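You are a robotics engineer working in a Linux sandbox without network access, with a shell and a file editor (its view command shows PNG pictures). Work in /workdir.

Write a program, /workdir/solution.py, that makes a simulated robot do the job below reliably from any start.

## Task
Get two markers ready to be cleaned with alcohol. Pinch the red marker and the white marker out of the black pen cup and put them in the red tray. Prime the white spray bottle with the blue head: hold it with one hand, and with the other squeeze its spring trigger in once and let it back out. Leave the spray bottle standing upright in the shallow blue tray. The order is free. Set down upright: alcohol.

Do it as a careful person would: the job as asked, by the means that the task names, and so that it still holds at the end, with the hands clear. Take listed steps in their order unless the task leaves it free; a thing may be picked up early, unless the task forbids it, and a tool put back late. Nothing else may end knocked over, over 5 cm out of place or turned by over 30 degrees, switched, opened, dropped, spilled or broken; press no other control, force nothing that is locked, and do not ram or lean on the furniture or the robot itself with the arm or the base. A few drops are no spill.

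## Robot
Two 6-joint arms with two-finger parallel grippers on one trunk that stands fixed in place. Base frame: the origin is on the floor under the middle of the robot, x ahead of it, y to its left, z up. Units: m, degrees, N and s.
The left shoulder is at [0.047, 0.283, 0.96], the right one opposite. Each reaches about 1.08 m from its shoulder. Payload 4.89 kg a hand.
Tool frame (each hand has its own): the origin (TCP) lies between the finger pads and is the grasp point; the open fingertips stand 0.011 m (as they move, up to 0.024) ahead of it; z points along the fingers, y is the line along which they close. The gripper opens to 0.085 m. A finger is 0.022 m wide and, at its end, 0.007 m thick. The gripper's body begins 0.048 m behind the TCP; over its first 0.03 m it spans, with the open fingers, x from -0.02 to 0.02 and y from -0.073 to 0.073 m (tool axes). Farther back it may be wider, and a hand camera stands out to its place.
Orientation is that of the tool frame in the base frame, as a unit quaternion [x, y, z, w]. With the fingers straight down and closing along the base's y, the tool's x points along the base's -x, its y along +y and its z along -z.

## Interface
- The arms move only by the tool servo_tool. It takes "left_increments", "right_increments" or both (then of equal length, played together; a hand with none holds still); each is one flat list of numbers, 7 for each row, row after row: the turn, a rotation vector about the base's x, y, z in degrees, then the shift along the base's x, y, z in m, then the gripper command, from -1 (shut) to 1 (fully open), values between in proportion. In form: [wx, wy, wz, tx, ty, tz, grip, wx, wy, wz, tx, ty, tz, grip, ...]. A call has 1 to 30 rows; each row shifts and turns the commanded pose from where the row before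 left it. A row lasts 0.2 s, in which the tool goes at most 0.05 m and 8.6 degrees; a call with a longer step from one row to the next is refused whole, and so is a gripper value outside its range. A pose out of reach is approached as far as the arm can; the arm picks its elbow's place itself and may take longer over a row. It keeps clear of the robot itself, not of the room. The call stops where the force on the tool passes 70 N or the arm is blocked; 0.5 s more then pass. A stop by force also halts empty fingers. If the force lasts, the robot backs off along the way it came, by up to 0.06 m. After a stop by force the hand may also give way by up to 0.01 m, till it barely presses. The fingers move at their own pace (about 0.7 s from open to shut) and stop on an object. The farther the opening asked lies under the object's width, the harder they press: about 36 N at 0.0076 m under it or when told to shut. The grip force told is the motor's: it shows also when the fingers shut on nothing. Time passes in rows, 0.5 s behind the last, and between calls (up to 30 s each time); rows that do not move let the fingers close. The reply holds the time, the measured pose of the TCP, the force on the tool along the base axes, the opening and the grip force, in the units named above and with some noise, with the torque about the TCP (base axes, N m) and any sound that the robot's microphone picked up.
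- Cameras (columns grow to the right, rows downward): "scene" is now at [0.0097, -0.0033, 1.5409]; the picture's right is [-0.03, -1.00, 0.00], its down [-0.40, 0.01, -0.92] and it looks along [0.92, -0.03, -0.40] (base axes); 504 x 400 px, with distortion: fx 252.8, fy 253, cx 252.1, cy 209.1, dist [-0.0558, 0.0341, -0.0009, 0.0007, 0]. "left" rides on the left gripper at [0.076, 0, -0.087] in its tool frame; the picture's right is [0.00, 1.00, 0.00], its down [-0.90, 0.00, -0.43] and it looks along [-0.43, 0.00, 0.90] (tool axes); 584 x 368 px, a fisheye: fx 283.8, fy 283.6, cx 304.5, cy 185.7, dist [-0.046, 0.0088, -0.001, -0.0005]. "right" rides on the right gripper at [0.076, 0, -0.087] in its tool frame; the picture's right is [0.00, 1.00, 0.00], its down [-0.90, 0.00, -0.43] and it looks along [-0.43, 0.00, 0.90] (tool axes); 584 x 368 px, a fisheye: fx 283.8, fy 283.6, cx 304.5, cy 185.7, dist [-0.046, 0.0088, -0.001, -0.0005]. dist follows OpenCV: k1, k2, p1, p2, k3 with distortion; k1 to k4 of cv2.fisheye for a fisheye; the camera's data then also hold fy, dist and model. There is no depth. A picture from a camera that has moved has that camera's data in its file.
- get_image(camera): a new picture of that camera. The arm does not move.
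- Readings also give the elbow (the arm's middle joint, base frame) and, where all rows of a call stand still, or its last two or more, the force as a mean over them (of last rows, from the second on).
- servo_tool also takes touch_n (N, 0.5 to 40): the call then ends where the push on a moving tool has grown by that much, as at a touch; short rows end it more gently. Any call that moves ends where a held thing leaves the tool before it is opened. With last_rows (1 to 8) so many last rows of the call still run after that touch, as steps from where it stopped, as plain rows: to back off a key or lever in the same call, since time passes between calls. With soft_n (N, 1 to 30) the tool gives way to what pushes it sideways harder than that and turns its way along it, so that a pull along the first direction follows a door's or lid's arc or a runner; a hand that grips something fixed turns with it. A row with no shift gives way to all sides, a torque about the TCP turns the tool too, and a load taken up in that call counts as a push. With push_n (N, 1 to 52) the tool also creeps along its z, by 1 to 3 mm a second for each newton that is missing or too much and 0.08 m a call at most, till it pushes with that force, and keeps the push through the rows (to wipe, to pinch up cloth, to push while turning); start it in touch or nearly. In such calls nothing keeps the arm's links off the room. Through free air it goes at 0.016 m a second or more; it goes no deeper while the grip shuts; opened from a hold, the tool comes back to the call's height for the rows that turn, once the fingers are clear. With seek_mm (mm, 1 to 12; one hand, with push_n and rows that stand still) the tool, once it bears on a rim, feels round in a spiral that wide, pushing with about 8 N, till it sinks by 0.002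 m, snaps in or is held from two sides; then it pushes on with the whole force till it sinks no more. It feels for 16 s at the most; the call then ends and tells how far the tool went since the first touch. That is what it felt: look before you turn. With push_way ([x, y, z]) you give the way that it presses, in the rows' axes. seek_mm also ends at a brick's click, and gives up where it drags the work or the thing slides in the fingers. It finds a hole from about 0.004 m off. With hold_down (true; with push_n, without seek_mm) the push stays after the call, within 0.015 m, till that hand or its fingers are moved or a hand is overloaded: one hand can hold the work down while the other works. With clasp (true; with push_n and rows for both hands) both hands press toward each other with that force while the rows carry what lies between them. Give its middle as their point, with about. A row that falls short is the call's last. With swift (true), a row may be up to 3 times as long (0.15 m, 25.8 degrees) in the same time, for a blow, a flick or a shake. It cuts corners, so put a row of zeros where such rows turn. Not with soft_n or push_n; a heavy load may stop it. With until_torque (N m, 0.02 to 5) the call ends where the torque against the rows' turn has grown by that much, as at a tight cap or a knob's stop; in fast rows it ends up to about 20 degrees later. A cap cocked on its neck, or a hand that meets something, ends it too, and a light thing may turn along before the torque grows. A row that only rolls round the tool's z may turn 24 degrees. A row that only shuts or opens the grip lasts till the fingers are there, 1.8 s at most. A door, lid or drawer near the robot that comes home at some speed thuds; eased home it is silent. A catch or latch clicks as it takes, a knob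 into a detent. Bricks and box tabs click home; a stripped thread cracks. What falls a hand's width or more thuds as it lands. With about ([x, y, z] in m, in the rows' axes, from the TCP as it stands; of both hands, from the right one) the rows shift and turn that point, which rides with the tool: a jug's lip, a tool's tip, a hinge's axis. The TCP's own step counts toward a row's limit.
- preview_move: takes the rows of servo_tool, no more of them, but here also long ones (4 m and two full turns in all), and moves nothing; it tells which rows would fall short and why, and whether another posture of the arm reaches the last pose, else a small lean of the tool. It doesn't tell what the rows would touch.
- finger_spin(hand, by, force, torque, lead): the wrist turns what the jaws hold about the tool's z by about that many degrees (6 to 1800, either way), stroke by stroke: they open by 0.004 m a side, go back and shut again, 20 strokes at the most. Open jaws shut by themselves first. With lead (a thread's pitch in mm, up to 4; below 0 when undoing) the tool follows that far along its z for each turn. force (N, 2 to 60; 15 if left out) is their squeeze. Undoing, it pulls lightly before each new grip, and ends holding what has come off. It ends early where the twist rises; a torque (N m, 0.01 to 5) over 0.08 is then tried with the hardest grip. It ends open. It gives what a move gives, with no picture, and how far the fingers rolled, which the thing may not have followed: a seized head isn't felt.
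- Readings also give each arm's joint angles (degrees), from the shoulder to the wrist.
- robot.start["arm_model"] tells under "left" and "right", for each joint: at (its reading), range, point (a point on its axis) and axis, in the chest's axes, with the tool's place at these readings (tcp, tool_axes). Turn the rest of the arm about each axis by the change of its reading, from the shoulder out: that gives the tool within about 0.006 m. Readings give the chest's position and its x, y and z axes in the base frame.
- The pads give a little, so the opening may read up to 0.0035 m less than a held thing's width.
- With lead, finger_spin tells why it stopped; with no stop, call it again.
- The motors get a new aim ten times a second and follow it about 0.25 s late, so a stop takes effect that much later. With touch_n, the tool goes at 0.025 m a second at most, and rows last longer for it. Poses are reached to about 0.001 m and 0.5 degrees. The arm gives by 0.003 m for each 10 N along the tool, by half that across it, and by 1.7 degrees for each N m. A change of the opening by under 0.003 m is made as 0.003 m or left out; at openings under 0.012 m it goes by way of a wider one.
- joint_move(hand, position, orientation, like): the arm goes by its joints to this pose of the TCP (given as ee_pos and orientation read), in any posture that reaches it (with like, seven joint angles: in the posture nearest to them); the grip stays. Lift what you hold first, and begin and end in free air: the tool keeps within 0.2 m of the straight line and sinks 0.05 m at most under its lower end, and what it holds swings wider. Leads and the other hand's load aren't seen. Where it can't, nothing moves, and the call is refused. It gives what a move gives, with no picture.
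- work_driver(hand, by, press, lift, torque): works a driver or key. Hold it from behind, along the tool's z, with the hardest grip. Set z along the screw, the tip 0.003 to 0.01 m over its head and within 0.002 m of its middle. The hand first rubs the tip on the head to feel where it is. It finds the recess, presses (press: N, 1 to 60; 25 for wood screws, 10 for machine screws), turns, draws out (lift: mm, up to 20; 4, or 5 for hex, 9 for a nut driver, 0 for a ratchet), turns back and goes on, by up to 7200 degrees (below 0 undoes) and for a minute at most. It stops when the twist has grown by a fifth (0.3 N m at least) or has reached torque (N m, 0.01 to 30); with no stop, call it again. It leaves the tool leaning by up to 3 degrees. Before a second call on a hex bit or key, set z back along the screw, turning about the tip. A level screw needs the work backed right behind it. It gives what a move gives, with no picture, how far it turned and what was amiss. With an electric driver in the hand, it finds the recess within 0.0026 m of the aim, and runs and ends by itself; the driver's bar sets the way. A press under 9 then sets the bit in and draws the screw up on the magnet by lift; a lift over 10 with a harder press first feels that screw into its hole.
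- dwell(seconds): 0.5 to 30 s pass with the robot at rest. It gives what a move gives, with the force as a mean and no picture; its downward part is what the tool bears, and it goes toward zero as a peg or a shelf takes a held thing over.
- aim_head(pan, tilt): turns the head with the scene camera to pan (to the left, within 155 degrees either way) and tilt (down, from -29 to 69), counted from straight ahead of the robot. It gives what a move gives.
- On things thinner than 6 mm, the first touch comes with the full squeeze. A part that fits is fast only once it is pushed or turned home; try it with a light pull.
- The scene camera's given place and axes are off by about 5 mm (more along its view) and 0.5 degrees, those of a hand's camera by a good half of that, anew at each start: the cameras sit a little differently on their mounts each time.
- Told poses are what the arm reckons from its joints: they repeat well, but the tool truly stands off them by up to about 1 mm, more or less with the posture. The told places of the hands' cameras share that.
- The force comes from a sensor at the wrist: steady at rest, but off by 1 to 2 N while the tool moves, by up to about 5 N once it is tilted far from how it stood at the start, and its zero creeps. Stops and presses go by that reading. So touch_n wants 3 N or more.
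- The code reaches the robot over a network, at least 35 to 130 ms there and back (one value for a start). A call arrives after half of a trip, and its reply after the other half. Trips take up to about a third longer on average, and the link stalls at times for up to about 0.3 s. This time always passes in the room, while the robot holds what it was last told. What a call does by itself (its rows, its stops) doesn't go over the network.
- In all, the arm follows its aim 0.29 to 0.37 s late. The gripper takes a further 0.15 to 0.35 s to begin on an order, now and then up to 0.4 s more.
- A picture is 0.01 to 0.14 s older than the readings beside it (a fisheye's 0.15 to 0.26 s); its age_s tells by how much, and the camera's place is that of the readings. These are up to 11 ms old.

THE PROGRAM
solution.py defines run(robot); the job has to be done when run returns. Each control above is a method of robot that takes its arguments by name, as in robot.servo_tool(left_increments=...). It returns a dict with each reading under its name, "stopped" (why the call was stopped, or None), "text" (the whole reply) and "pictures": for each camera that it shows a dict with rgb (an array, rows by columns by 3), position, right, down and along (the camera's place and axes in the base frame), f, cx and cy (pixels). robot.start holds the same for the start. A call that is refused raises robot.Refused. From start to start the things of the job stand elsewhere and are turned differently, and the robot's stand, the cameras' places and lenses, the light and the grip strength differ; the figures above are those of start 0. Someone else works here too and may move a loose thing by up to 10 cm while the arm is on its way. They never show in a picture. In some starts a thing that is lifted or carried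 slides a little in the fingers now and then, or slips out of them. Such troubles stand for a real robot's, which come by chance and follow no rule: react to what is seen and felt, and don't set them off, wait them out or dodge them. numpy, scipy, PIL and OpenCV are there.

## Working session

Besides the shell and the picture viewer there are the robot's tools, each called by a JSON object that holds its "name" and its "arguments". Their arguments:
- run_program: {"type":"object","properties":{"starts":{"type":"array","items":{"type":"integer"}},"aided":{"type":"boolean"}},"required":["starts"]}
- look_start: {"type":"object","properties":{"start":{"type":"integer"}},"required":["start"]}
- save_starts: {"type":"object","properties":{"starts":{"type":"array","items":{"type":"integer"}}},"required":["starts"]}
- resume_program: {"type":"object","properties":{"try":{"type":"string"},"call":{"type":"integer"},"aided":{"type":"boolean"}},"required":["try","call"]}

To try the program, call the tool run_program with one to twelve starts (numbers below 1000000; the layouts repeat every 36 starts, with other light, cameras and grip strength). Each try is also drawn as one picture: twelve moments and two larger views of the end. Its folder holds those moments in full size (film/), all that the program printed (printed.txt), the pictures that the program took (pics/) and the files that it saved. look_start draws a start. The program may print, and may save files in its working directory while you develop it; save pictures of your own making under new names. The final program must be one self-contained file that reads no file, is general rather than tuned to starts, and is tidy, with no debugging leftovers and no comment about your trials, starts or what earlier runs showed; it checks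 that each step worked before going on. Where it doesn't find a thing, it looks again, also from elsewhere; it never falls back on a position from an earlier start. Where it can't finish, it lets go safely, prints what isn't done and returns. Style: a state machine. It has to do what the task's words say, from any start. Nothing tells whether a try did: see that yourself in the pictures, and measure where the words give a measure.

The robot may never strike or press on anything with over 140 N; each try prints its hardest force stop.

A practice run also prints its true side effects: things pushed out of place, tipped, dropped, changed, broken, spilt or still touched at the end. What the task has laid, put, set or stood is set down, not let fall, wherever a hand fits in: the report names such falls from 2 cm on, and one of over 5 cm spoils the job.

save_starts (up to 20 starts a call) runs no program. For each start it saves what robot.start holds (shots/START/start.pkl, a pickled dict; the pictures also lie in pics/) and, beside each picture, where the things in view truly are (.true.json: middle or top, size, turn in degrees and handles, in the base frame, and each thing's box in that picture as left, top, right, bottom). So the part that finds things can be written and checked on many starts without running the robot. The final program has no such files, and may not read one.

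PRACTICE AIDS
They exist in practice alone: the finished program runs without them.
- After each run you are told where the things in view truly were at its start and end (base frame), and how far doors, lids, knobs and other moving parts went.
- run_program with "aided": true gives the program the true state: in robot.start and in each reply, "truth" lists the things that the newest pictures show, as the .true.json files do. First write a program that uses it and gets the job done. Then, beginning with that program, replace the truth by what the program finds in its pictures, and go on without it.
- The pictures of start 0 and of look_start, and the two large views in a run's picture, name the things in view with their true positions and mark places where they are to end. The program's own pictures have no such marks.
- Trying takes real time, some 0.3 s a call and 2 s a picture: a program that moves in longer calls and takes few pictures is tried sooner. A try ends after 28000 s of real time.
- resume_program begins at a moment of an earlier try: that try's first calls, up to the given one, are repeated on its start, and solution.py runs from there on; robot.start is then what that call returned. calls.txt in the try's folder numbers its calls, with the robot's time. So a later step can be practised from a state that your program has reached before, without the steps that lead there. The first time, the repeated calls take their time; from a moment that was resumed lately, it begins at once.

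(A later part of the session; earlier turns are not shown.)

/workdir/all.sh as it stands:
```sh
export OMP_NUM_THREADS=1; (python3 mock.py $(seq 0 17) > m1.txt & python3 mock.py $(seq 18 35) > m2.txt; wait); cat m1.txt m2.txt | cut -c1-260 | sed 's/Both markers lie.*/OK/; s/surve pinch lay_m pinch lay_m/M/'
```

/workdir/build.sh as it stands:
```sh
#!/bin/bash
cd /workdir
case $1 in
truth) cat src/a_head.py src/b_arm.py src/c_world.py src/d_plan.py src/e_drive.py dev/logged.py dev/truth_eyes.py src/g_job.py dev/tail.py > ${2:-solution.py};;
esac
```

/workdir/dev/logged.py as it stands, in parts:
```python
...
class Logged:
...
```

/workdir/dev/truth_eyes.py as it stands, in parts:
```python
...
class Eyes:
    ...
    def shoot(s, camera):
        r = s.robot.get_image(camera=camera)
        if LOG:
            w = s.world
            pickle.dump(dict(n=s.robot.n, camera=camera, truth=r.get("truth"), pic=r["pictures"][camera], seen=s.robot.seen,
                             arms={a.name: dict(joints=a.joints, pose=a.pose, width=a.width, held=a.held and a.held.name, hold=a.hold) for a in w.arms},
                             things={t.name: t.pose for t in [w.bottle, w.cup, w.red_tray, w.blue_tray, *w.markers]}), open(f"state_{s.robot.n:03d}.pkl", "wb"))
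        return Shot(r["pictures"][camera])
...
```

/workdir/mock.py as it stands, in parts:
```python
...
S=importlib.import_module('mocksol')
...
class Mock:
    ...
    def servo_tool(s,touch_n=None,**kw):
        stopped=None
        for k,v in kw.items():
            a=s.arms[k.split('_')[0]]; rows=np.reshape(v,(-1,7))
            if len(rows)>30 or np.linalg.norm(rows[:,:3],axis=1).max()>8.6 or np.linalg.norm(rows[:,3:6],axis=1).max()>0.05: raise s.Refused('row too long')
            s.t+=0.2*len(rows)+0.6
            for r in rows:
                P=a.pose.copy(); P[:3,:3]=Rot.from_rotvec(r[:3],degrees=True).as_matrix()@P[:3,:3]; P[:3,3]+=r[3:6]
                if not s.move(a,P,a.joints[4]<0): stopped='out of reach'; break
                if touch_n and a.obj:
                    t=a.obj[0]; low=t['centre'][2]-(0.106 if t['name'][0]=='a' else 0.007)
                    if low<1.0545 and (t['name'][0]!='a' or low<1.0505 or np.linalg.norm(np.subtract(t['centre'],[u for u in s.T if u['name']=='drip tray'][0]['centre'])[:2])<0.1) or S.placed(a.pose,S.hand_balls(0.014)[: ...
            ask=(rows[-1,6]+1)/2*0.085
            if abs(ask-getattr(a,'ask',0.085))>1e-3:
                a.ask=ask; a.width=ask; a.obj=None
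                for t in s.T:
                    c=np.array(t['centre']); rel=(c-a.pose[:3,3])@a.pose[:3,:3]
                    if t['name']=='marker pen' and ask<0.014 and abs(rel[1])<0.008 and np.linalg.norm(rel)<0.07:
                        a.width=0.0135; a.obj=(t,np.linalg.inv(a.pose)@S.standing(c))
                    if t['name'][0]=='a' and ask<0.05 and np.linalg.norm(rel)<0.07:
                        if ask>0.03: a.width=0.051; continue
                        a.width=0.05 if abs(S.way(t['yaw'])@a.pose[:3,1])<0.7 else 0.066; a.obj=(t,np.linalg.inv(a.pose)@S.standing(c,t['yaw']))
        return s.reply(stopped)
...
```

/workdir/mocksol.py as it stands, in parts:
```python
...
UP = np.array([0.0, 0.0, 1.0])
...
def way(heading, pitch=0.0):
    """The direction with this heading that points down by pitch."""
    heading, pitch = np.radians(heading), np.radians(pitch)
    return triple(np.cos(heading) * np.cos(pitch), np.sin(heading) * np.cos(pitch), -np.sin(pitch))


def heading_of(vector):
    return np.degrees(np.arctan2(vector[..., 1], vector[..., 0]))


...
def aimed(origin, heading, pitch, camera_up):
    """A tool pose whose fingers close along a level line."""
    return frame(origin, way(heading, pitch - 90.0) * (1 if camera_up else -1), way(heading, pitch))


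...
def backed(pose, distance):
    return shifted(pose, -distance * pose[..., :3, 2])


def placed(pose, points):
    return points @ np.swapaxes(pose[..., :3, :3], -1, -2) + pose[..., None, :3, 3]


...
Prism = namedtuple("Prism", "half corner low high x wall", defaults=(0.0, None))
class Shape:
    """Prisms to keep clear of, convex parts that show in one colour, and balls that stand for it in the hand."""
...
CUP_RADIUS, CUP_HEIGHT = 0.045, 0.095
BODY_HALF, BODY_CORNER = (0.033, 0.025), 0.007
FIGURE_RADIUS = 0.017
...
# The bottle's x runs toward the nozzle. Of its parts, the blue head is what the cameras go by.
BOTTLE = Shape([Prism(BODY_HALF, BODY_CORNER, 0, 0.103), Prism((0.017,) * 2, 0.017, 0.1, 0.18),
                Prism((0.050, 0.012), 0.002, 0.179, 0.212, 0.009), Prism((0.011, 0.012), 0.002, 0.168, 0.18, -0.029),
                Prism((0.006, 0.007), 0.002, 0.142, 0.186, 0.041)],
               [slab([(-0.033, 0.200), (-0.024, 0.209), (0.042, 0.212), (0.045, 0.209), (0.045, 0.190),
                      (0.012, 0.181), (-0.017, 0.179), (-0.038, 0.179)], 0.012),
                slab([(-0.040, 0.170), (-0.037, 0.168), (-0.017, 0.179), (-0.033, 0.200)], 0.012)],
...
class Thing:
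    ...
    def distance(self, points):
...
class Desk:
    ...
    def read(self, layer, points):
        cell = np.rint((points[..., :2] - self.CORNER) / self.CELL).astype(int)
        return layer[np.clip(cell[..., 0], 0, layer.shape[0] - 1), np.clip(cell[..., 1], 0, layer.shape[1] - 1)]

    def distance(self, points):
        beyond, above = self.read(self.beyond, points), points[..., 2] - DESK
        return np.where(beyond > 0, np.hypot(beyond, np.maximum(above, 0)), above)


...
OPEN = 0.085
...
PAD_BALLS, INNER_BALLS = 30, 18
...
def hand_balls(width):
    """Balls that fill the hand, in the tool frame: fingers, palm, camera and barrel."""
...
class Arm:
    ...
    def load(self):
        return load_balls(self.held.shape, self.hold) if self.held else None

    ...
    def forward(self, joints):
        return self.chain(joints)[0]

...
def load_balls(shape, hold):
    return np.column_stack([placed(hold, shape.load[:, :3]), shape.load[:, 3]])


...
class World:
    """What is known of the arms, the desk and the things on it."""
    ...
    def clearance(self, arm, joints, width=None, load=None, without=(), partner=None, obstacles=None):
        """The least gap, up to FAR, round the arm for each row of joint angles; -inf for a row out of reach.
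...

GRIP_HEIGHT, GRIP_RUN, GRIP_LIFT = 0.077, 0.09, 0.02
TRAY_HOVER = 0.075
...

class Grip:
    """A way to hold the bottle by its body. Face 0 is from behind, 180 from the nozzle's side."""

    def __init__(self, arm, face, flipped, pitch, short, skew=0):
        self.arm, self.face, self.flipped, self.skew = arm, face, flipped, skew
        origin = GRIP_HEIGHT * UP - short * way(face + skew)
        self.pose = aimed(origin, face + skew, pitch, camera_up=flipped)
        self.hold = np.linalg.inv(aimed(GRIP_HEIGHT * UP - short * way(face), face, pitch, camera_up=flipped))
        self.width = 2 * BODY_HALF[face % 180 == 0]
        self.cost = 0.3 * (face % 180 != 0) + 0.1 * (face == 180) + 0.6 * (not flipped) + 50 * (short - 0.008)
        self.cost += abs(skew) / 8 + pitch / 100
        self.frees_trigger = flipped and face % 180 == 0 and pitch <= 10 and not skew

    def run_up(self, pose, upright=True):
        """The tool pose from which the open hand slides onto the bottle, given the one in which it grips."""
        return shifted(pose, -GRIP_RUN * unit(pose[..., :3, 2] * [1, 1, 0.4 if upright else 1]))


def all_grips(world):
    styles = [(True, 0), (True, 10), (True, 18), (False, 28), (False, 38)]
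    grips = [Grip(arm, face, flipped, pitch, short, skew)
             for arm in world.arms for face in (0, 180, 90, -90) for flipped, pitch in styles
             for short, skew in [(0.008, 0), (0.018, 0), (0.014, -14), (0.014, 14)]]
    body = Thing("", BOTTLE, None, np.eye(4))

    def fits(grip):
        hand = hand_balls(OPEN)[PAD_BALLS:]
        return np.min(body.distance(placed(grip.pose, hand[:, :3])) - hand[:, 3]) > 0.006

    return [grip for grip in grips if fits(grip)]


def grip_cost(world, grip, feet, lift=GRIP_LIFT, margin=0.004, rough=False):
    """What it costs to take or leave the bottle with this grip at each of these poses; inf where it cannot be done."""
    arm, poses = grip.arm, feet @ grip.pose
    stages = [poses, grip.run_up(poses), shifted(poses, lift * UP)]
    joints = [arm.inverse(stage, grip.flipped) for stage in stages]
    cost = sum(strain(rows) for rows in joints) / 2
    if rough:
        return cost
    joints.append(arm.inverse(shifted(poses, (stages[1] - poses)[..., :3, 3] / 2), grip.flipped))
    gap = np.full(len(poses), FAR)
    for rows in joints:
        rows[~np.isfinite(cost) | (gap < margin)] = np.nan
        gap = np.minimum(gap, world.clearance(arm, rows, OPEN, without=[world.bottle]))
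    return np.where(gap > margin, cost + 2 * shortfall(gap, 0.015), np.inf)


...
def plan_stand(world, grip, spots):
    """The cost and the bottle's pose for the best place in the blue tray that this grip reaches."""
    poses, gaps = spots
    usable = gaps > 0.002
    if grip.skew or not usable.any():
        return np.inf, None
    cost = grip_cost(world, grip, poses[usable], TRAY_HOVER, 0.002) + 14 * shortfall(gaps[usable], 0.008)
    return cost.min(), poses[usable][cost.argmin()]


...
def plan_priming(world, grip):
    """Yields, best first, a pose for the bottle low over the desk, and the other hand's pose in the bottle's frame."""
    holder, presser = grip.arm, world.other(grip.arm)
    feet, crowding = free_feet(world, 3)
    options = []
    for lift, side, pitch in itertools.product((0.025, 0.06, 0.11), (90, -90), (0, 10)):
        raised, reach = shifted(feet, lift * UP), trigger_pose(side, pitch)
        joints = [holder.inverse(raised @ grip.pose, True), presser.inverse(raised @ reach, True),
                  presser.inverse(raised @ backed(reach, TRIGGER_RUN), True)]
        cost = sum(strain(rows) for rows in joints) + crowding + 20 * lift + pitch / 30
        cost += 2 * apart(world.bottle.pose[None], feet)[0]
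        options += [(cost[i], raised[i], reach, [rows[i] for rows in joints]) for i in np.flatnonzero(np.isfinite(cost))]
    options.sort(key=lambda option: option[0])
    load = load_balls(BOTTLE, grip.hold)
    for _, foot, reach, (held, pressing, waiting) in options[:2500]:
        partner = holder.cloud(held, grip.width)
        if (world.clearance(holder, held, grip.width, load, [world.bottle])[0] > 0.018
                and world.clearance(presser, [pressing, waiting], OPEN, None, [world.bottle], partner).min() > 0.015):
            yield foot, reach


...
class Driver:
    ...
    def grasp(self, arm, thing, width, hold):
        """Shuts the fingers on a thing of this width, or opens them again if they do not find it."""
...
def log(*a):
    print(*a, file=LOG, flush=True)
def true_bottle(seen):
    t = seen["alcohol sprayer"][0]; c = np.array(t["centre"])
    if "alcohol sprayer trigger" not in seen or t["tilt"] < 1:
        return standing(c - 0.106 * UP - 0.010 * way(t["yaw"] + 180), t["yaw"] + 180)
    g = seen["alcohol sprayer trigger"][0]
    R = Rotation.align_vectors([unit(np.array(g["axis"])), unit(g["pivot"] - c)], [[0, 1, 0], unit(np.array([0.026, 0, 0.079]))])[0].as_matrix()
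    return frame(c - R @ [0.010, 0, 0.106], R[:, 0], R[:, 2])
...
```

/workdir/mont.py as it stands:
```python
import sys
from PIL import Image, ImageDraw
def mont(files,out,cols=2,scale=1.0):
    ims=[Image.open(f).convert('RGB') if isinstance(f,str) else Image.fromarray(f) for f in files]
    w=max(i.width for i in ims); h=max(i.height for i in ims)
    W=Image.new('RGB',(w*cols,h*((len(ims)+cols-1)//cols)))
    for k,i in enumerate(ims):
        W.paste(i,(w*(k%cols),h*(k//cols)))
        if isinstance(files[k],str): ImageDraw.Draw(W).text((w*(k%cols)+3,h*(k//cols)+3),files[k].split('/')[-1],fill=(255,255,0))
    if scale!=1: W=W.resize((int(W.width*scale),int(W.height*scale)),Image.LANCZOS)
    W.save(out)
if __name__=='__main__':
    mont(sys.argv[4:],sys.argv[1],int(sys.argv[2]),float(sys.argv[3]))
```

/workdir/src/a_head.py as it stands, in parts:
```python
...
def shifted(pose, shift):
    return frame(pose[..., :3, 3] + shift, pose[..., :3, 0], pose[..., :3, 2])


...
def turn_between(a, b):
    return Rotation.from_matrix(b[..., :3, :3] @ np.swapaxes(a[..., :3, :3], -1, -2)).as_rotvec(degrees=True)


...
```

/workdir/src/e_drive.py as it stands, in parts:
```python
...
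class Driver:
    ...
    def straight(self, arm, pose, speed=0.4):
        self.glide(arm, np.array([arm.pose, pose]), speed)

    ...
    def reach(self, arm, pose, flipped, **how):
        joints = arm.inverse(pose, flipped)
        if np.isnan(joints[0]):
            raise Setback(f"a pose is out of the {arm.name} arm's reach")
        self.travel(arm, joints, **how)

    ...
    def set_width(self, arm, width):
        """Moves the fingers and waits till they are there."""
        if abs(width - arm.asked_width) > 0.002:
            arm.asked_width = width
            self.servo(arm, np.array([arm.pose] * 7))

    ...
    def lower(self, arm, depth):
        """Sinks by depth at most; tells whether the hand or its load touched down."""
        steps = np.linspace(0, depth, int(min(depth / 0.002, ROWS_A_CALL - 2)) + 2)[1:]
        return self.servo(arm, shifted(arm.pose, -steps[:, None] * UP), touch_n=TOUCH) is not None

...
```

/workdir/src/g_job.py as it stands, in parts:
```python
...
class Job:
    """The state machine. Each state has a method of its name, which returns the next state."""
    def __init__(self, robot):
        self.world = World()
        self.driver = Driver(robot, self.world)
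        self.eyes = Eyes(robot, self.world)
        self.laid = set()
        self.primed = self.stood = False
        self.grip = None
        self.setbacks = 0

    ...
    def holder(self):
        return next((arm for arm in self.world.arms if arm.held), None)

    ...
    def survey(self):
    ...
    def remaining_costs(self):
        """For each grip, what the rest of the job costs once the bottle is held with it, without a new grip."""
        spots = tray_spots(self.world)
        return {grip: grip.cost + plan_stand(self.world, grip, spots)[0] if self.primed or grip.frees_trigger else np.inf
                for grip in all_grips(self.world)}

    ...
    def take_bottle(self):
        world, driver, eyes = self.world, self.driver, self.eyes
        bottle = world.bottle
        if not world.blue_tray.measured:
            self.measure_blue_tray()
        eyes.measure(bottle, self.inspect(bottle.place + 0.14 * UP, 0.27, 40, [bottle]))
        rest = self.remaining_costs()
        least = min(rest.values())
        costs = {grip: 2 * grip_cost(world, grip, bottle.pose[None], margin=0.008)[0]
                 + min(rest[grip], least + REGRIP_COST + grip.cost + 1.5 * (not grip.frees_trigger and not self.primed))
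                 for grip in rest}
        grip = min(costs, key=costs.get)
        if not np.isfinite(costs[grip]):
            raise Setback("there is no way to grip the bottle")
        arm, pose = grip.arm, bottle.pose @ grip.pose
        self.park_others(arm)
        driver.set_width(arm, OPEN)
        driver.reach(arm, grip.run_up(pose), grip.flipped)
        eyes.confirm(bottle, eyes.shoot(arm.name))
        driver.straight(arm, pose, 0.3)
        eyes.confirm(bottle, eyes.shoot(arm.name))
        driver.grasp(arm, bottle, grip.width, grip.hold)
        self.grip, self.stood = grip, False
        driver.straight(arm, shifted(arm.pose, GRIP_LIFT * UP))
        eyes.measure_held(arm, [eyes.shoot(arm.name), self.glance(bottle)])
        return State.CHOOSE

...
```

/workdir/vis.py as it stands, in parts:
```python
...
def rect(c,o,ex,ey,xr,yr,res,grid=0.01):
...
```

```bash
cd /workdir; cat > holds.py <<'EOF'
import sys,re
for d in sys.argv[1:]:
    out=[];last=None
    for l in open(d+'/log.txt'):
        if l.startswith('==') and 'choose' not in l: out.append(l[3:8].upper())
        m=re.search(r'HOLD (\[.*?\])',l)
        if m:
            v=eval(m.group(1))
            if last is None or max(abs(a-b) for a,b in zip(v,last))>=2: out.append(str(v).replace(' ','')); last=v
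        if 'TEXT' in l or 'SETBACK' in l: out.append(l.strip()[:100])
    print(d[5:],' '.join(out))
EOF
python3 holds.py runs/008_*; grep -h -A12 '== prime' runs/008_start*/log.txt | head -0; grep -B2 -A3 ' 20.0' runs/008_start{0,3,5}/log.txt -h | cut -c1-170 | head -50
```

```text
008_start0 SURVE PINCH [-1,0,0] LAY_M PINCH LAY_M [1,0,0] TAKE_ [-1,0,0] PRIME [1,0,0] TEXT ['heard: click'] ['stopped', 'text', 't', 'chest position', 'chest axes', 'head pan, tilt', 'he STAND [-1,0,1] CHECK
008_start10 SURVE PINCH [0,0,0] LAY_M PINCH LAY_M TAKE_ SETBACK the fingers shut at 0.058 m, which is not the spray bottle RECOV TAKE_ SETBACK the fingers shut at 0.057 m, which is not the spray bottle RECOV TAKE_ SETBACK the fingers shut at 0.057 m, which is not the spray bottle RECOV TAKE_ SETBACK the fingers shut at 0.057 m, which is not the spray bottle RECOV
008_start13 SURVE PINCH [0,-1,0] LAY_M [-2,0,1] PINCH [0,0,0] LAY_M [2,0,0] TAKE_ SETBACK the fingers shut at 0.072 m, which is not the spray bottle RECOV TAKE_ SETBACK the fingers shut at 0.072 m, which is not the spray bottle RECOV TAKE_ SETBACK the fingers shut at 0.073 m, which is not the spray bottle RECOV TAKE_ SETBACK the fingers shut at 0.072 m, which is not the spray bottle RECOV
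008_start14 SURVE PINCH [1,-1,0] LAY_M [-2,0,-2] PINCH [0,-1,0] LAY_M [0,0,2] TAKE_ PRIME [0,0,0] TEXT ['heard: click'] ['stopped', 'text', 't', 'chest position', 'chest axes', 'head pan, tilt', 'he STAND CHECK
008_start15 SURVE PINCH [-1,0,0] LAY_M [-1,0,2] PINCH [0,0,0] LAY_M TAKE_ PRIME TEXT ['heard: click'] ['stopped', 'text', 't', 'chest position', 'chest axes', 'head pan, tilt', 'he STAND REGRI TAKE_ STAND [4,0,2] [0,0,1] CHECK
008_start16 SURVE PINCH [0,1,-1] LAY_M PINCH LAY_M TAKE_ [0,-1,0] PRIME TEXT ['heard: click'] ['stopped', 'text', 't', 'chest position', 'chest axes', 'head pan, tilt', 'he [2,0,2] STAND REGRI [0,0,2] TAKE_ [0,1,0] STAND CHECK
008_start3 SURVE PINCH [0,0,0] LAY_M PINCH LAY_M TAKE_ PRIME [0,0,-2] TEXT ['heard: click'] ['stopped', 'text', 't', 'chest position', 'chest axes', 'head pan, tilt', 'he STAND REGRI TAKE_ [-1,0,1] STAND [0,-1,-1] CHECK
008_start5 SURVE PINCH [0,0,-1] LAY_M PINCH LAY_M TAKE_ [-1,1,4] REGRI [0,0,0] TAKE_ [-1,2,1] PRIME [0,0,0] [0,0,2] TEXT ['heard: click'] ['stopped', 'text', 't', 'chest position', 'chest axes', 'head pan, tilt', 'he [-5,0,3] STAND REGRI TAKE_ [-1,1,2] STAND [0,1,0] CHECK
008_start6 SURVE PINCH [0,0,-1] LAY_M PINCH [1,0,1] LAY_M [-1,0,0] TAKE_ REGRI TAKE_ PRIME TEXT ['heard: click'] ['stopped', 'text', 't', 'chest position', 'chest axes', 'head pan, tilt', 'he STAND REGRI TAKE_ STAND [1,0,0] CHECK
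008_start7 SURVE PINCH [0,0,0] LAY_M [2,-1,0] PINCH [0,0,0] LAY_M TAKE_ REGRI TAKE_ PRIME TEXT ['heard: click'] ['stopped', 'text', 't', 'chest position', 'chest axes', 'head pan, tilt', 'he STAND CHECK
008_start8 SURVE PINCH [-1,1,0] LAY_M PINCH LAY_M [0,-1,0] TAKE_ REGRI TAKE_ PRIME [0,1,0] TEXT ['heard: click'] ['stopped', 'text', 't', 'chest position', 'chest axes', 'head pan, tilt', 'he [0,0,2] STAND [0,0,0] CHECK
008_start9 SURVE PINCH [0,0,0] LAY_M [2,0,-1] PINCH LAY_M [0,1,0] [1,-1,0] TAKE_ PRIME [0,0,-2] TEXT ['heard: click'] ['stopped', 'text', 't', 'chest position', 'chest axes', 'head pan, tilt', 'he STAND REGRI TAKE_ STAND [0,0,0] CHECK
  [100] get_image left
  [101] servo_tool t=206.0 [('l', 7)] L[0.6597, 0.0167, 1.221] 0.0511/35.8 R[0.6653, 0.012, 1.1531] 0.0503/33.6 
        alcohol s [0.664, 0.011, 1.182] y45.0 t1  | alcohol s [0.649, -0.005, 1.242] yNone tNone 20.0 | HOLD [1, 0, 1] F[-0.7, -2.1, 0.2]
        TEXT ['heard: click'] ['stopped', 'text', 't', 'chest position', 'chest axes', 'head pan, tilt', 'heard', 'truth', 'pictures']
  [102] get_image left
        alcohol s [0.649, -0.005, 1.242] yNone tNone 20.0
  [103] servo_tool t=209.1 [('l', 7)] L[0.6598, 0.0167, 1.2211] 0.085/0.0 R[0.6647, 0.0139, 1.1528] 0.0503/34.0 
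        alcohol s [0.663, 0.013, 1.181] y45.0 t1  | HOLD [0, 0, 1] F[-2.2, 3.5, -2.4]
  [104] get_image left
--
  [96] get_image left
  [97] servo_tool t=206.9 [('l', 7)] L[0.8511, -0.0912, 1.2193] 0.0512/33.7 R[0.845, -0.1067, 1.152] 0.05/33.7 
        alcohol s [0.857, -0.096, 1.181] y-136.0 t2  | alcohol s [0.873, -0.082, 1.242] yNone tNone 20.0 | HOLD [0, 0, -2] F[8.0, -2.6, -2.2]
        TEXT ['heard: click'] ['stopped', 'text', 't', 'chest position', 'chest axes', 'head pan, tilt', 'heard', 'truth', 'pictures']
  [98] get_image left
        alcohol s [0.873, -0.082, 1.242] yNone tNone 20.0
  [99] servo_tool t=210.7 [('l', 7)] L[0.8507, -0.0907, 1.2188] 0.0853/0.1 R[0.8432, -0.1064, 1.1513] 0.05/33.8 
        alcohol s [0.855, -0.095, 1.18] y-135.0 t2  | HOLD [0, 0, -1] F[2.0, -1.2, -3.4]
  [100] get_image left
--
  [119] get_image left
  [120] servo_tool t=251.9 [('l', 7)] L[0.8683, -0.0423, 1.2226] 0.052/37.8 R[0.8733, -0.0469, 1.1532] 0.0499/35.4 
        alcohol s [0.874, -0.048, 1.182] y45.0 t2  | alcohol s [0.859, -0.064, 1.243] yNone tNone 20.0 | HOLD [0, 0, 2] F[1.0, -5.3, -1.4]
        TEXT ['heard: click'] ['stopped', 'text', 't', 'chest position', 'chest axes', 'head pan, tilt', 'heard', 'truth', 'pictures']
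  [121] get_image left
        alcohol s [0.859, -0.064, 1.243] yNone tNone 20.0
  [122] servo_tool t=255.6 [('l', 7)] L[0.8681, -0.0411, 1.2226] 0.0848/0.1 R[0.8727, -0.0452, 1.1531] 0.0499/36.0 
        alcohol s [0.873, -0.046, 1.176] y46.0 t1  | HOLD [-5, 0, 3] F[-0.6, -0.3, -2.8]
  [123] get_image left
```

```bash
cd /workdir; cat > ds.py <<'EOF'
import pickle,glob,numpy as np
def states(run):
    return [dict(pickle.load(open(f,'rb')),file=f) for f in sorted(glob.glob(run+'/state_*.pkl'))]
EOF
python3 - <<'EOF'
import sys; sys.path.insert(0,'/workdir')
import ds,vis,numpy as np,mocksol as S
from mont import mont
ims=[]
for run in ['runs/008_start0','runs/008_start14']:
    st=ds.states(run)
    for s in st:
        if s['camera']=='left' and s['arms']['right']['held']=='spray bottle' and s['arms']['left']['width']>0.08:
            B=S.true_bottle(s['seen']); print(s['file'],S.placed(np.linalg.inv(B),s['pic']['position'][None]).round(3))
            ims.append(vis.rect(s['pic'],B[:3,3],B[:3,0],B[:3,2],(-0.07,0.07),(0.06,0.22),0.00025))
mont([ims[0],ims[1],ims[3]],'v/a.png',3)
EOF
```

```text
runs/008_start0/state_094.pkl [[ 0.012 -0.19   0.223]]
runs/008_start0/state_100.pkl [[ 0.01  -0.09   0.224]]
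runs/008_start0/state_104.pkl [[ 0.013 -0.091  0.223]]
runs/008_start14/state_090.pkl [[ 0.012 -0.19   0.224]]
runs/008_start14/state_096.pkl [[ 0.011 -0.09   0.223]]
runs/008_start14/state_100.pkl [[ 0.016 -0.089  0.224]]
```

View /workdir/v/a.png

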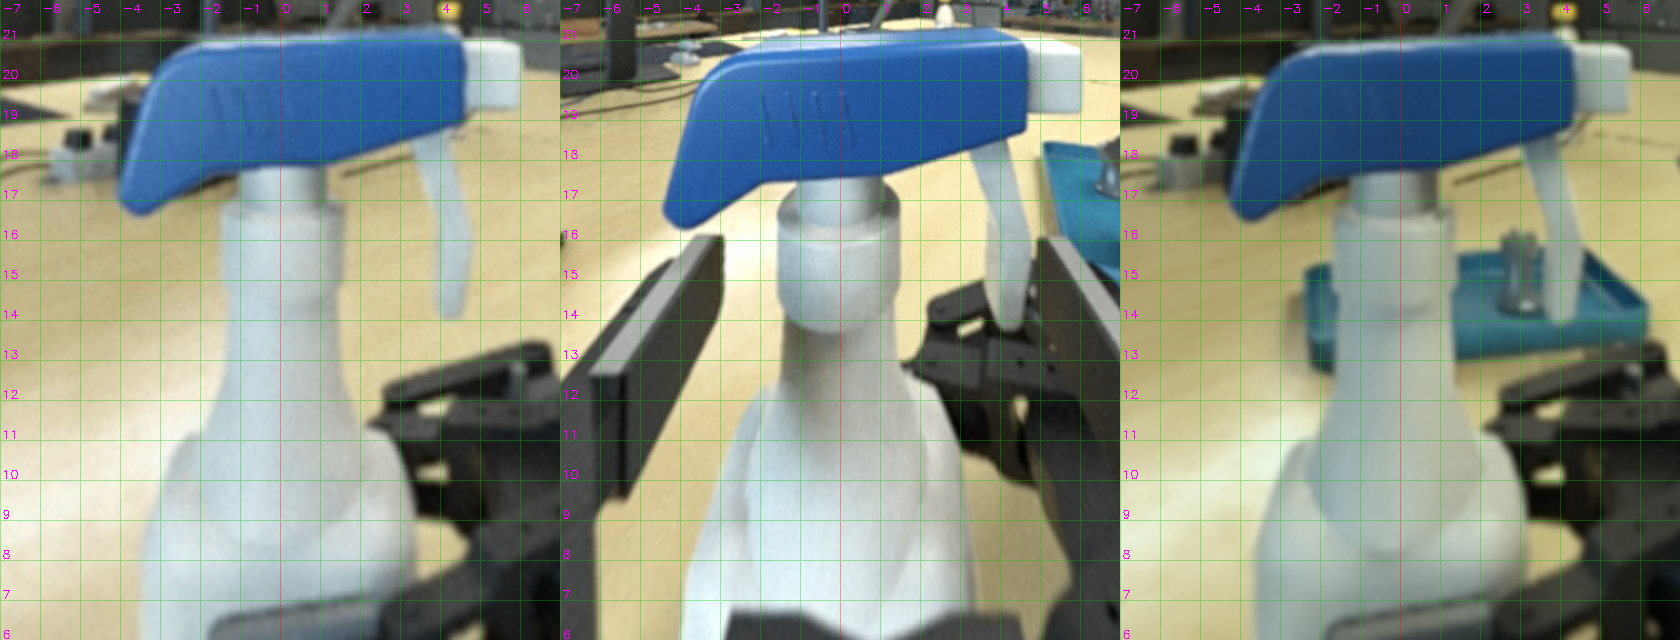

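```bash
cd /workdir; python3 - <<'EOF'
p='/workdir/src/d_plan.py'; s=open(p).read()
a=s.index("class Grip:"); b=s.index("def grip_cost")
s=s[:a]+'''class Grip:
    """A way to hold the bottle by its body or its neck. Face 0 is from behind, 180 from the nozzle's side."""

    def __init__(self, arm, neck, face, short, flipped, pitch):
        self.arm, self.flipped = arm, flipped
        self.pose = aimed((NECK_HEIGHT if neck else GRIP_HEIGHT) * UP - short * way(face), face, pitch, flipped)
        self.width = 2 * (NECK_RADIUS if neck else BODY_HALF[face % 180 == 0])
        self.frees_trigger = not neck and face % 180 == 0 and flipped and pitch <= 10
        self.cost = 1.2 * neck + 0.3 * (face % 180 != 0) + 0.1 * (face == 180) + 0.6 * (not flipped)
        self.cost += 50 * max(short - 0.008, 0) + pitch / 100

    def run_up(self, pose):
        """The tool pose from which the open hand slides onto the bottle, given the one in which it grips."""
        return backed(pose, GRIP_RUN)

    def fits(self):
        """Whether the hand comes in and shuts without meeting the trigger or the head."""
        bottle, top = (Thing("", Shape(prisms), None, np.eye(4)) for prisms in (BOTTLE.prisms, BOTTLE.prisms[2:]))
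        stages = [(backed(self.pose, back), OPEN) for back in (0, 0.02, 0.04)]
        for pose, width in stages + [(self.pose, (OPEN + self.width) / 2), (self.pose, self.width)]:
            hand = hand_balls(width)
            centres = placed(pose, hand[:, :3])
            if min(np.min((bottle.distance(centres) - hand[:, 3])[PAD_BALLS:]) + 0.003,
                   np.min(top.distance(centres) - hand[:, 3])) < 0.004:
                return False
        return True


def all_grips(world):
    body = itertools.product([False], (0, 180, 90, -90), (0.008, 0.018),
                             [(True, 0), (True, 10), (True, 18), (False, 28), (False, 38)])
    neck = itertools.product([True], range(0, 360, 15), [0.004], [(True, 0), (True, 12), (True, 24), (False, 32)])
    grips = [Grip(arm, *kind, *style) for *kind, style in [*body, *neck] for arm in world.arms]
    return [grip for grip in grips if grip.fits()]


'''+s[b:]
s=s.replace("GRIP_HEIGHT, GRIP_RUN, GRIP_LIFT = 0.077, 0.09, 0.02","GRIP_HEIGHT, NECK_HEIGHT, GRIP_RUN, GRIP_LIFT = 0.075, 0.126, 0.09, 0.02")
s=s.replace("if grip.skew or not usable.any():","if not usable.any():")
s=s.replace("load_balls(BOTTLE, grip.hold)","holder.load").replace("raised @ grip.pose, True","raised @ np.linalg.inv(holder.hold), True")
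open(p,'w').write(s)
p='/workdir/src/a_head.py'; s=open(p).read()
s=s.replace("BODY_HALF, BODY_CORNER = (0.033, 0.025), 0.007","BODY_HALF, BODY_CORNER, NECK_RADIUS = (0.033, 0.025), 0.007, 0.016")
s=s.replace("Prism((0.017,) * 2, 0.017, 0.1, 0.18)","Prism((NECK_RADIUS,) * 2, NECK_RADIUS, 0.1, 0.18)")
open(p,'w').write(s)
p='/workdir/src/g_job.py'; s=open(p).read()
s=s.replace("driver.grasp(arm, bottle, grip.width, grip.hold)","driver.grasp(arm, bottle, grip.width, np.linalg.inv(grip.pose))")
s=s.replace("for grip in all_grips(self.world)}","for grip in self.grips}").replace("        self.grip = None\n","        self.grips, self.grip = all_grips(self.world), None\n")
open(p,'w').write(s)
p='/workdir/mock.py'; s=open(p).read()
s=s.replace("a.width=0.05 if abs(","a.width=0.031 if a.pose[2,3]>c[2] else 0.05 if abs(")
open(p,'w').write(s)
EOF
echo '{"15":[{"name":"drip tray","centre":[0.907,-0.286,1.062],"yaw":-12,"tilt":0}]}' > extra.json
./build.sh truth mocksol.py; python3 - <<'EOF'
import sys; sys.path.insert(0,'/workdir')
import mocksol as S, numpy as np, collections
G=S.all_grips(S.World()); print(len(G))
D=collections.defaultdict(list)
for g in G:
    if g.arm.name=='left': D[(round(g.width,3),g.flipped,round(float(np.degrees(np.arcsin(-g.pose[2,2])))))].append(round(float(S.heading_of(g.pose[:3,2]))))
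for k,v in D.items(): print(k,v)
EOF
bash all.sh
```

```text
178
(0.05, True, 0) [0, 0, 180, 180]
(0.05, True, 10) [0, 0, 180, 180]
(0.05, True, 18) [0, 0, 180]
(0.05, False, 28) [0, 0, 180, 180]
(0.05, False, 38) [0, 0, 180, 180]
(0.066, True, 0) [90, 90, -90, -90]
(0.066, True, 10) [90, 90, -90, -90]
(0.066, True, 18) [90, 90, -90, -90]
(0.066, False, 28) [90, 90, -90, -90]
(0.066, False, 38) [90, 90, -90, -90]
(0.032, True, 0) [0, 15, 30, 45, 60, 75, 90, 165, 180, -165, -90, -75, -60, -45, -30, -15]
(0.032, True, 12) [0, 15, 30, 45, 60, 75, 90, 165, -165, -90, -75, -60, -45, -30, -15]
(0.032, True, 24) [0, 15, 30, 45, 60, 75, -75, -60, -45, -30, -15]
(0.032, False, 32) [30, 45, 60, 75, -75, -60, -45, -30]
0 4s robot 229s M take_ prime stand check ['OK
1 5s robot 234s M take_ prime stand check ['OK
2 6s robot 272s M take_ regri take_ prime stand check ['OK
3 8s robot 262s M take_ prime stand regri take_ stand check ['OK
4 4s robot 200s M take_ recov take_ recov take_ recov take_ recov ['SETBACK there is no way to grip the bottle', 'TAKE_BOTTLE: there is no way to grip the bottle', 'SETBACK there is no way to grip the bottle', 'TAKE_BOTTLE: there is
5 4s robot 202s M take_ recov take_ recov take_ recov take_ recov ['SETBACK there is no way to grip the bottle', 'TAKE_BOTTLE: there is no way to grip the bottle', 'SETBACK there is no way to grip the bottle', 'TAKE_BOTTLE: there is
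6 11s robot 298s M take_ regri take_ prime stand regri take_ stand check ['OK
7 6s robot 294s M take_ regri take_ prime stand check ['OK
8 4s robot 218s M take_ prime stand check ['OK
9 9s robot 279s M take_ prime stand regri take_ stand check ['OK
10 6s robot 261s M take_ regri take_ prime stand check ['OK
11 17s robot 158s M take_ regri recov regri recov regri recov regri recov ['SETBACK there is no way to carry the bottle', 'REGRIP_BOTTLE: there is no way to carry the bottle', 'SETBACK there is no way to carry the bottle', 'REGRIP_B
12 21s robot 187s M take_ regri recov regri recov regri recov regri recov ['SETBACK there is no way to carry the bottle', 'REGRIP_BOTTLE: there is no way to carry the bottle', 'SETBACK there is no way to carry the bottle', 'REGRIP_B
13 7s robot 290s M take_ regri take_ prime stand check ['OK
14 4s robot 220s M take_ prime stand check ['OK
15 8s robot 270s M take_ prime stand regri take_ stand check ['OK
16 8s robot 263s M take_ prime stand regri take_ stand check ['OK
17 4s robot 221s M take_ prime stand check ['OK
18 10s robot 273s M take_ prime stand regri take_ stand check ['OK
19 6s robot 256s M take_ regri take_ prime stand check ['OK
20 6s robot 257s M take_ regri take_ prime stand check ['OK
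21 5s robot 262s M take_ regri take_ prime stand check ['OK
22 6s robot 254s M take_ regri take_ prime stand check ['OK
23 8s robot 265s M take_ regri take_ prime stand check ['OK
24 5s robot 219s M take_ prime stand check ['OK
25 6s robot 246s M take_ regri take_ prime stand check ['OK
26 7s robot 268s M take_ regri take_ prime stand check ['OK
27 7s robot 275s M take_ regri take_ prime stand check ['OK
28 6s robot 257s M take_ regri take_ prime stand check ['OK
29 8s robot 261s M take_ prime stand regri take_ stand check ['OK
30 6s robot 255s M take_ regri take_ prime stand check ['OK
31 4s robot 219s M take_ prime stand check ['OK
32 4s robot 214s M take_ prime stand check ['OK
33 6s robot 254s M take_ regri take_ prime stand check ['OK
34 8s robot 258s M take_ prime stand regri take_ stand check ['OK
35 7s robot 255s M take_ regri take_ prime stand check ['OK
```

```bash
cd /workdir; cat > dev/exp1.py <<'EOF'


def run(robot):
    job = Job(Logged(robot)); w, d = job.world, job.driver; d.robot.world = w
    job.survey(); arm = w.arms[1]; B = w.bottle.pose
    def pose(z, face=-20, pitch=0, short=0.004): return B @ aimed(z * UP - short * way(face), face, pitch, True)
    f = -15 if abs(heading_of(B[:3, 0]) - 45) < 90 else 170
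    d.reach(arm, backed(pose(0.15, f), 0.09), True); job.eyes.shoot("right")
    d.straight(arm, pose(0.15, f, short=0.012))
    for z in (0.15, 0.135, 0.126, 0.121, 0.117, 0.113, 0.108, 0.100):
        d.straight(arm, pose(z, f, short=0.012)); d.set_width(arm, 0); print(z, arm.width, arm.squeeze, true_bottle(d.robot.seen)[:3, 3].round(3)); d.set_width(arm, OPEN)
    B = true_bottle(d.robot.seen)
    d.straight(arm, pose(0.118, f, short=0.008)); d.set_width(arm, 0); p = arm.pose
    for s in ([0, 0, 0.03], [0, -0.1, 0.06], [0, 0, 0.03]):
        d.straight(arm, shifted(p, np.array(s)), 0.7); T = np.linalg.inv(B) @ p @ np.linalg.inv(arm.pose) @ true_bottle(d.robot.seen); print(arm.width, T[:3, 3].round(3), turn_between(np.eye(4), T).round(1))
    job.eyes.shoot("right")
    d.straight(arm, shifted(p, 0.01 * UP)); d.lower(arm, 0.02); print(arm.pose[2, 3] - p[2, 3]); d.set_width(arm, OPEN); d.straight(arm, backed(arm.pose, 0.09))
EOF
cat src/a_head.py src/b_arm.py src/c_world.py src/d_plan.py src/e_drive.py dev/logged.py dev/truth_eyes.py src/g_job.py dev/exp1.py > solution.py
```

```text
(no output)
```

{"name": "run_program", "arguments": {"starts": [0], "aided": true}}

```text
start 0: the program ran to its end; ended at 104 s after 46 calls; force stops 0; side effects: none; picture: runs/009_start0/film.png
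truly, at the start (base frame, m): alcohol sprayer middle [0.686, 0.008, 1.156], turned 61.0 degrees; alcohol sprayer trigger middle [0.672, -0.018, 1.217], turned to -0.0 degrees (shut 0.0, open 20.0); drip tray top [0.688, -0.376, 1.054], turned -63.0 degrees; marker pen middle [0.824, 0.13, 1.129], turned 0.0 degrees; red tray middle [0.914, 0.451, 1.067], turned 163.0 degrees; marker pen middle [0.803, 0.142, 1.129], turned 0.0 degrees; wet resin figure middle [0.661, -0.322, 1.08], turned 117.0 degrees
truly, at the end (base frame, m): alcohol sprayer middle [0.687, 0.012, 1.156], turned 52.0 degrees; alcohol sprayer trigger middle [0.668, -0.012, 1.217], turned to -0.0 degrees (shut 0.0, open 20.0); drip tray top [0.688, -0.376, 1.054], turned -63.0 degrees; marker pen middle [0.824, 0.13, 1.129], turned 0.0 degrees; red tray middle [0.914, 0.451, 1.067], turned 163.0 degrees; marker pen middle [0.803, 0.142, 1.129], turned 0.0 degrees; pen cup middle [0.81, 0.13, 1.097], turned 0.0 degrees; wet resin figure middle [0.661, -0.322, 1.08], turned 117.0 degrees; drip tray middle [0.688, -0.376, 1.062], turned -63.0 degrees; wet resin figure middle [0.706, -0.412, 1.08], turned 117.0 degrees; tape roll middle [1.0, 0.1, 1.062], turned 0.0 degrees
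truly, parts that move: alcohol sprayer trigger turns from 0 (shut) to 20 (open) degrees: -0 at the start, -0 to -0 on the way, -0 at the end
0.15 0.0304 36.0 [0.691 0.017 1.05 ]
0.135 0.0296 35.6 [0.691 0.017 1.05 ]
0.126 0.0363 35.3 [0.691 0.017 1.05 ]
0.121 0.0398 35.0 [0.691 0.017 1.05 ]
0.117 0.0429 35.8 [0.691 0.017 1.05 ]
0.113 0.0503 34.6 [0.692 0.019 1.05 ]
0.108 0.0499 35.5 [0.692 0.019 1.05 ]
0.1 0.0499 36.1 [0.692 0.019 1.05 ]
0.0417 [-0. -0.  0.] [-0.   0.1  0.1]
0.0417 [-0.    -0.001 -0.   ] [-0.   0.1  0.1]
0.0417 [-0.    -0.001 -0.   ] [-0.   0.1 -0. ]
0.000500000000000167
```

```bash
cd /workdir; python3 - <<'EOF'
p='/workdir/src/d_plan.py'; s=open(p).read()
a=s.index("class Grip:"); b=s.index("    def run_up")
s=s[:a]+'''class Grip:
    """A way to hold the bottle by its body, shoulder or neck. Face 0 is from behind, 180 from the nozzle's side."""

    def __init__(self, arm, height, face, short, flipped, pitch):
        self.arm, self.flipped = arm, flipped
        self.pose = aimed(height * UP - short * way(face), face, pitch, flipped)
        self.width = {BODY: 2 * BODY_HALF[face % 180 == 0], SHOULDER: 0.042, NECK: 2 * NECK_RADIUS}[height]
        self.frees_trigger = height == BODY and face % 180 == 0 and flipped and pitch <= 10
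        self.cost = {BODY: 0.0, SHOULDER: 2.0, NECK: 1.0}[height] + 0.3 * (face % 180 != 0) + 0.1 * (face == 180)
        self.cost += 0.6 * (not flipped) + 50 * max(short - 0.008, 0) + pitch / 100

'''+s[b:]
s=s.replace("GRIP_HEIGHT, NECK_HEIGHT, GRIP_RUN, GRIP_LIFT = 0.075, 0.126, 0.09, 0.02","BODY, SHOULDER, NECK = 0.075, 0.119, 0.137\nGRIP_RUN, GRIP_LIFT = 0.09, 0.02")
a=s.index("def all_grips"); b=s.index("def grip_cost")
s=s[:a]+'''def all_grips(world):
    body = itertools.product([BODY], (0, 180, 90, -90), (0.008, 0.018),
                             [(True, 0), (True, 10), (True, 18), (False, 28), (False, 38)])
    neck = itertools.product([NECK], range(0, 360, 15), [0.006], [(True, 0), (True, 12), (True, 24), (False, 32)])
    shoulder = itertools.product([SHOULDER], range(75, 286, 15), [0.011], [(True, 0), (True, 8)])
    grips = [Grip(arm, *kind, *style) for *kind, style in [*body, *neck, *shoulder] for arm in world.arms]
    return [grip for grip in grips if grip.fits()]


'''+s[b:]
s=s.replace("np.min(top.distance(centres) - hand[:, 3])) < 0.004","np.min(top.distance(centres) - hand[:, 3])) < 0.003")
open(p,'w').write(s)
p='/workdir/src/a_head.py'; s=open(p).read()
s=s.replace("(0.033, 0.025), 0.007, 0.016","(0.033, 0.025), 0.007, 0.015")
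open(p,'w').write(s)
p='/workdir/mock.py'; s=open(p).read()
s=s.replace("a.width=0.031 if a.pose[2,3]>c[2] else","a.width=0.030 if a.pose[2,3]>c[2]+0.025 else 0.042 if a.pose[2,3]>c[2] else")
open(p,'w').write(s)
EOF
./build.sh truth mocksol.py; cat > grips.py <<'EOF'
import mocksol as S, numpy as np, collections
G=S.all_grips(S.World()); print(len(G))
D=collections.defaultdict(list)
for g in G:
    if g.arm.name=='left': D[(round(g.width,3),g.flipped,round(float(np.degrees(np.arcsin(-g.pose[2,2])))))].append(round(float(S.heading_of(g.pose[:3,2]))))
for k,v in D.items(): print(k,v)
EOF
python3 grips.py | tail -6; python3 mock.py 4 5 11 | cut -c1-200; cat > t.py <<'EOF'
import mock, numpy as np, sys, io, contextlib
S=mock.S
orig=S.World.route
def route(self,arm,start,goal,**k):
    r=orig(self,arm,start,goal,**k)
    if r is None:
        lv=k.pop('level',None); k.pop('margin',None)
        print('NOROUTE',arm.name,lv,start.round(),goal.round(),self.clearance(arm,[start,goal],**k).round(3),arm.forward(start)[:3,3].round(3),arm.forward(goal)[:3,3].round(3),file=sys.stderr)
    return r
S.World.route=route
with contextlib.redirect_stdout(io.StringIO()): S.run(mock.Mock(int(sys.argv[1])))
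EOF
python3 t.py 12 2>&1 | head -7; python3 t.py 11 2>&1 | head -7
```

```text
(0.03, True, 0) [0, 15, 30, 45, 180, -45, -30, -15]
(0.03, True, 12) [0, 15, 30, 45, 165, 180, -165, -45, -30, -15]
(0.03, True, 24) [0, 15, 45, -45, -15]
(0.03, False, 32) [0]
(0.042, True, 0) [75, 90, 105, 120, 135, 150, 165, 180, -165, -150, -135, -120, -105, -90, -75]
(0.042, True, 8) [75, 90, 105, 165, 180, -165, -105, -90, -75]
4 4s robot 200s surve pinch lay_m pinch lay_m take_ recov take_ recov take_ recov take_ recov ['SETBACK there is no way to grip the bottle', 'TAKE_BOTTLE: there is no way to grip the bottle', 'SETBACK
5 4s robot 202s surve pinch lay_m pinch lay_m take_ recov take_ recov take_ recov take_ recov ['SETBACK there is no way to grip the bottle', 'TAKE_BOTTLE: there is no way to grip the bottle', 'SETBACK
11 7s robot 282s surve pinch lay_m pinch lay_m take_ regri take_ prime stand check ['Both markers lie in the red tray, and the primed spray bottle stands in the blue tray.']
NOROUTE right True [ -52.   -5.   98.   47.   62. -156.] [-12. -27. 135. 159. 104.  11.] [0.019 0.019] [ 0.421 -0.479  1.145] [ 0.493 -0.436  1.145]
NOROUTE right True [ -52.   -5.   98.   47.   62. -156.] [ -5. -28. 136. 159.  98.   6.] [0.019 0.019] [ 0.421 -0.479  1.145] [ 0.492 -0.358  1.145]
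NOROUTE right True [ -52.   -5.   98.   47.   62. -156.] [-15. -35. 139. 155. 102.  10.] [0.019 0.014] [ 0.421 -0.479  1.145] [ 0.453 -0.436  1.145]
NOROUTE right True [ -52.   -5.   98.   47.   62. -156.] [ -3. -24. 133. 158. 111.  17.] [0.019 0.019] [ 0.421 -0.479  1.145] [ 0.493 -0.396  1.145]
NOROUTE right True [ -52.   -5.   98.   47.   62. -156.] [-19. -23. 133. 159. 111.  17.] [0.019 0.019] [ 0.421 -0.479  1.145] [ 0.494 -0.514  1.145]
NOROUTE right True [ -52.   -5.   98.   47.   62. -156.] [ -4. -32. 137. 154. 110.  17.] [0.019 0.019] [ 0.421 -0.479  1.145] [ 0.453 -0.396  1.145]
NOROUTE right True [ -52.   -5.   98.   47.   62. -156.] [-12. -27. 135. 159. 104.  11.] [0.019 0.019] [ 0.421 -0.479  1.145] [ 0.493 -0.436  1.145]
```

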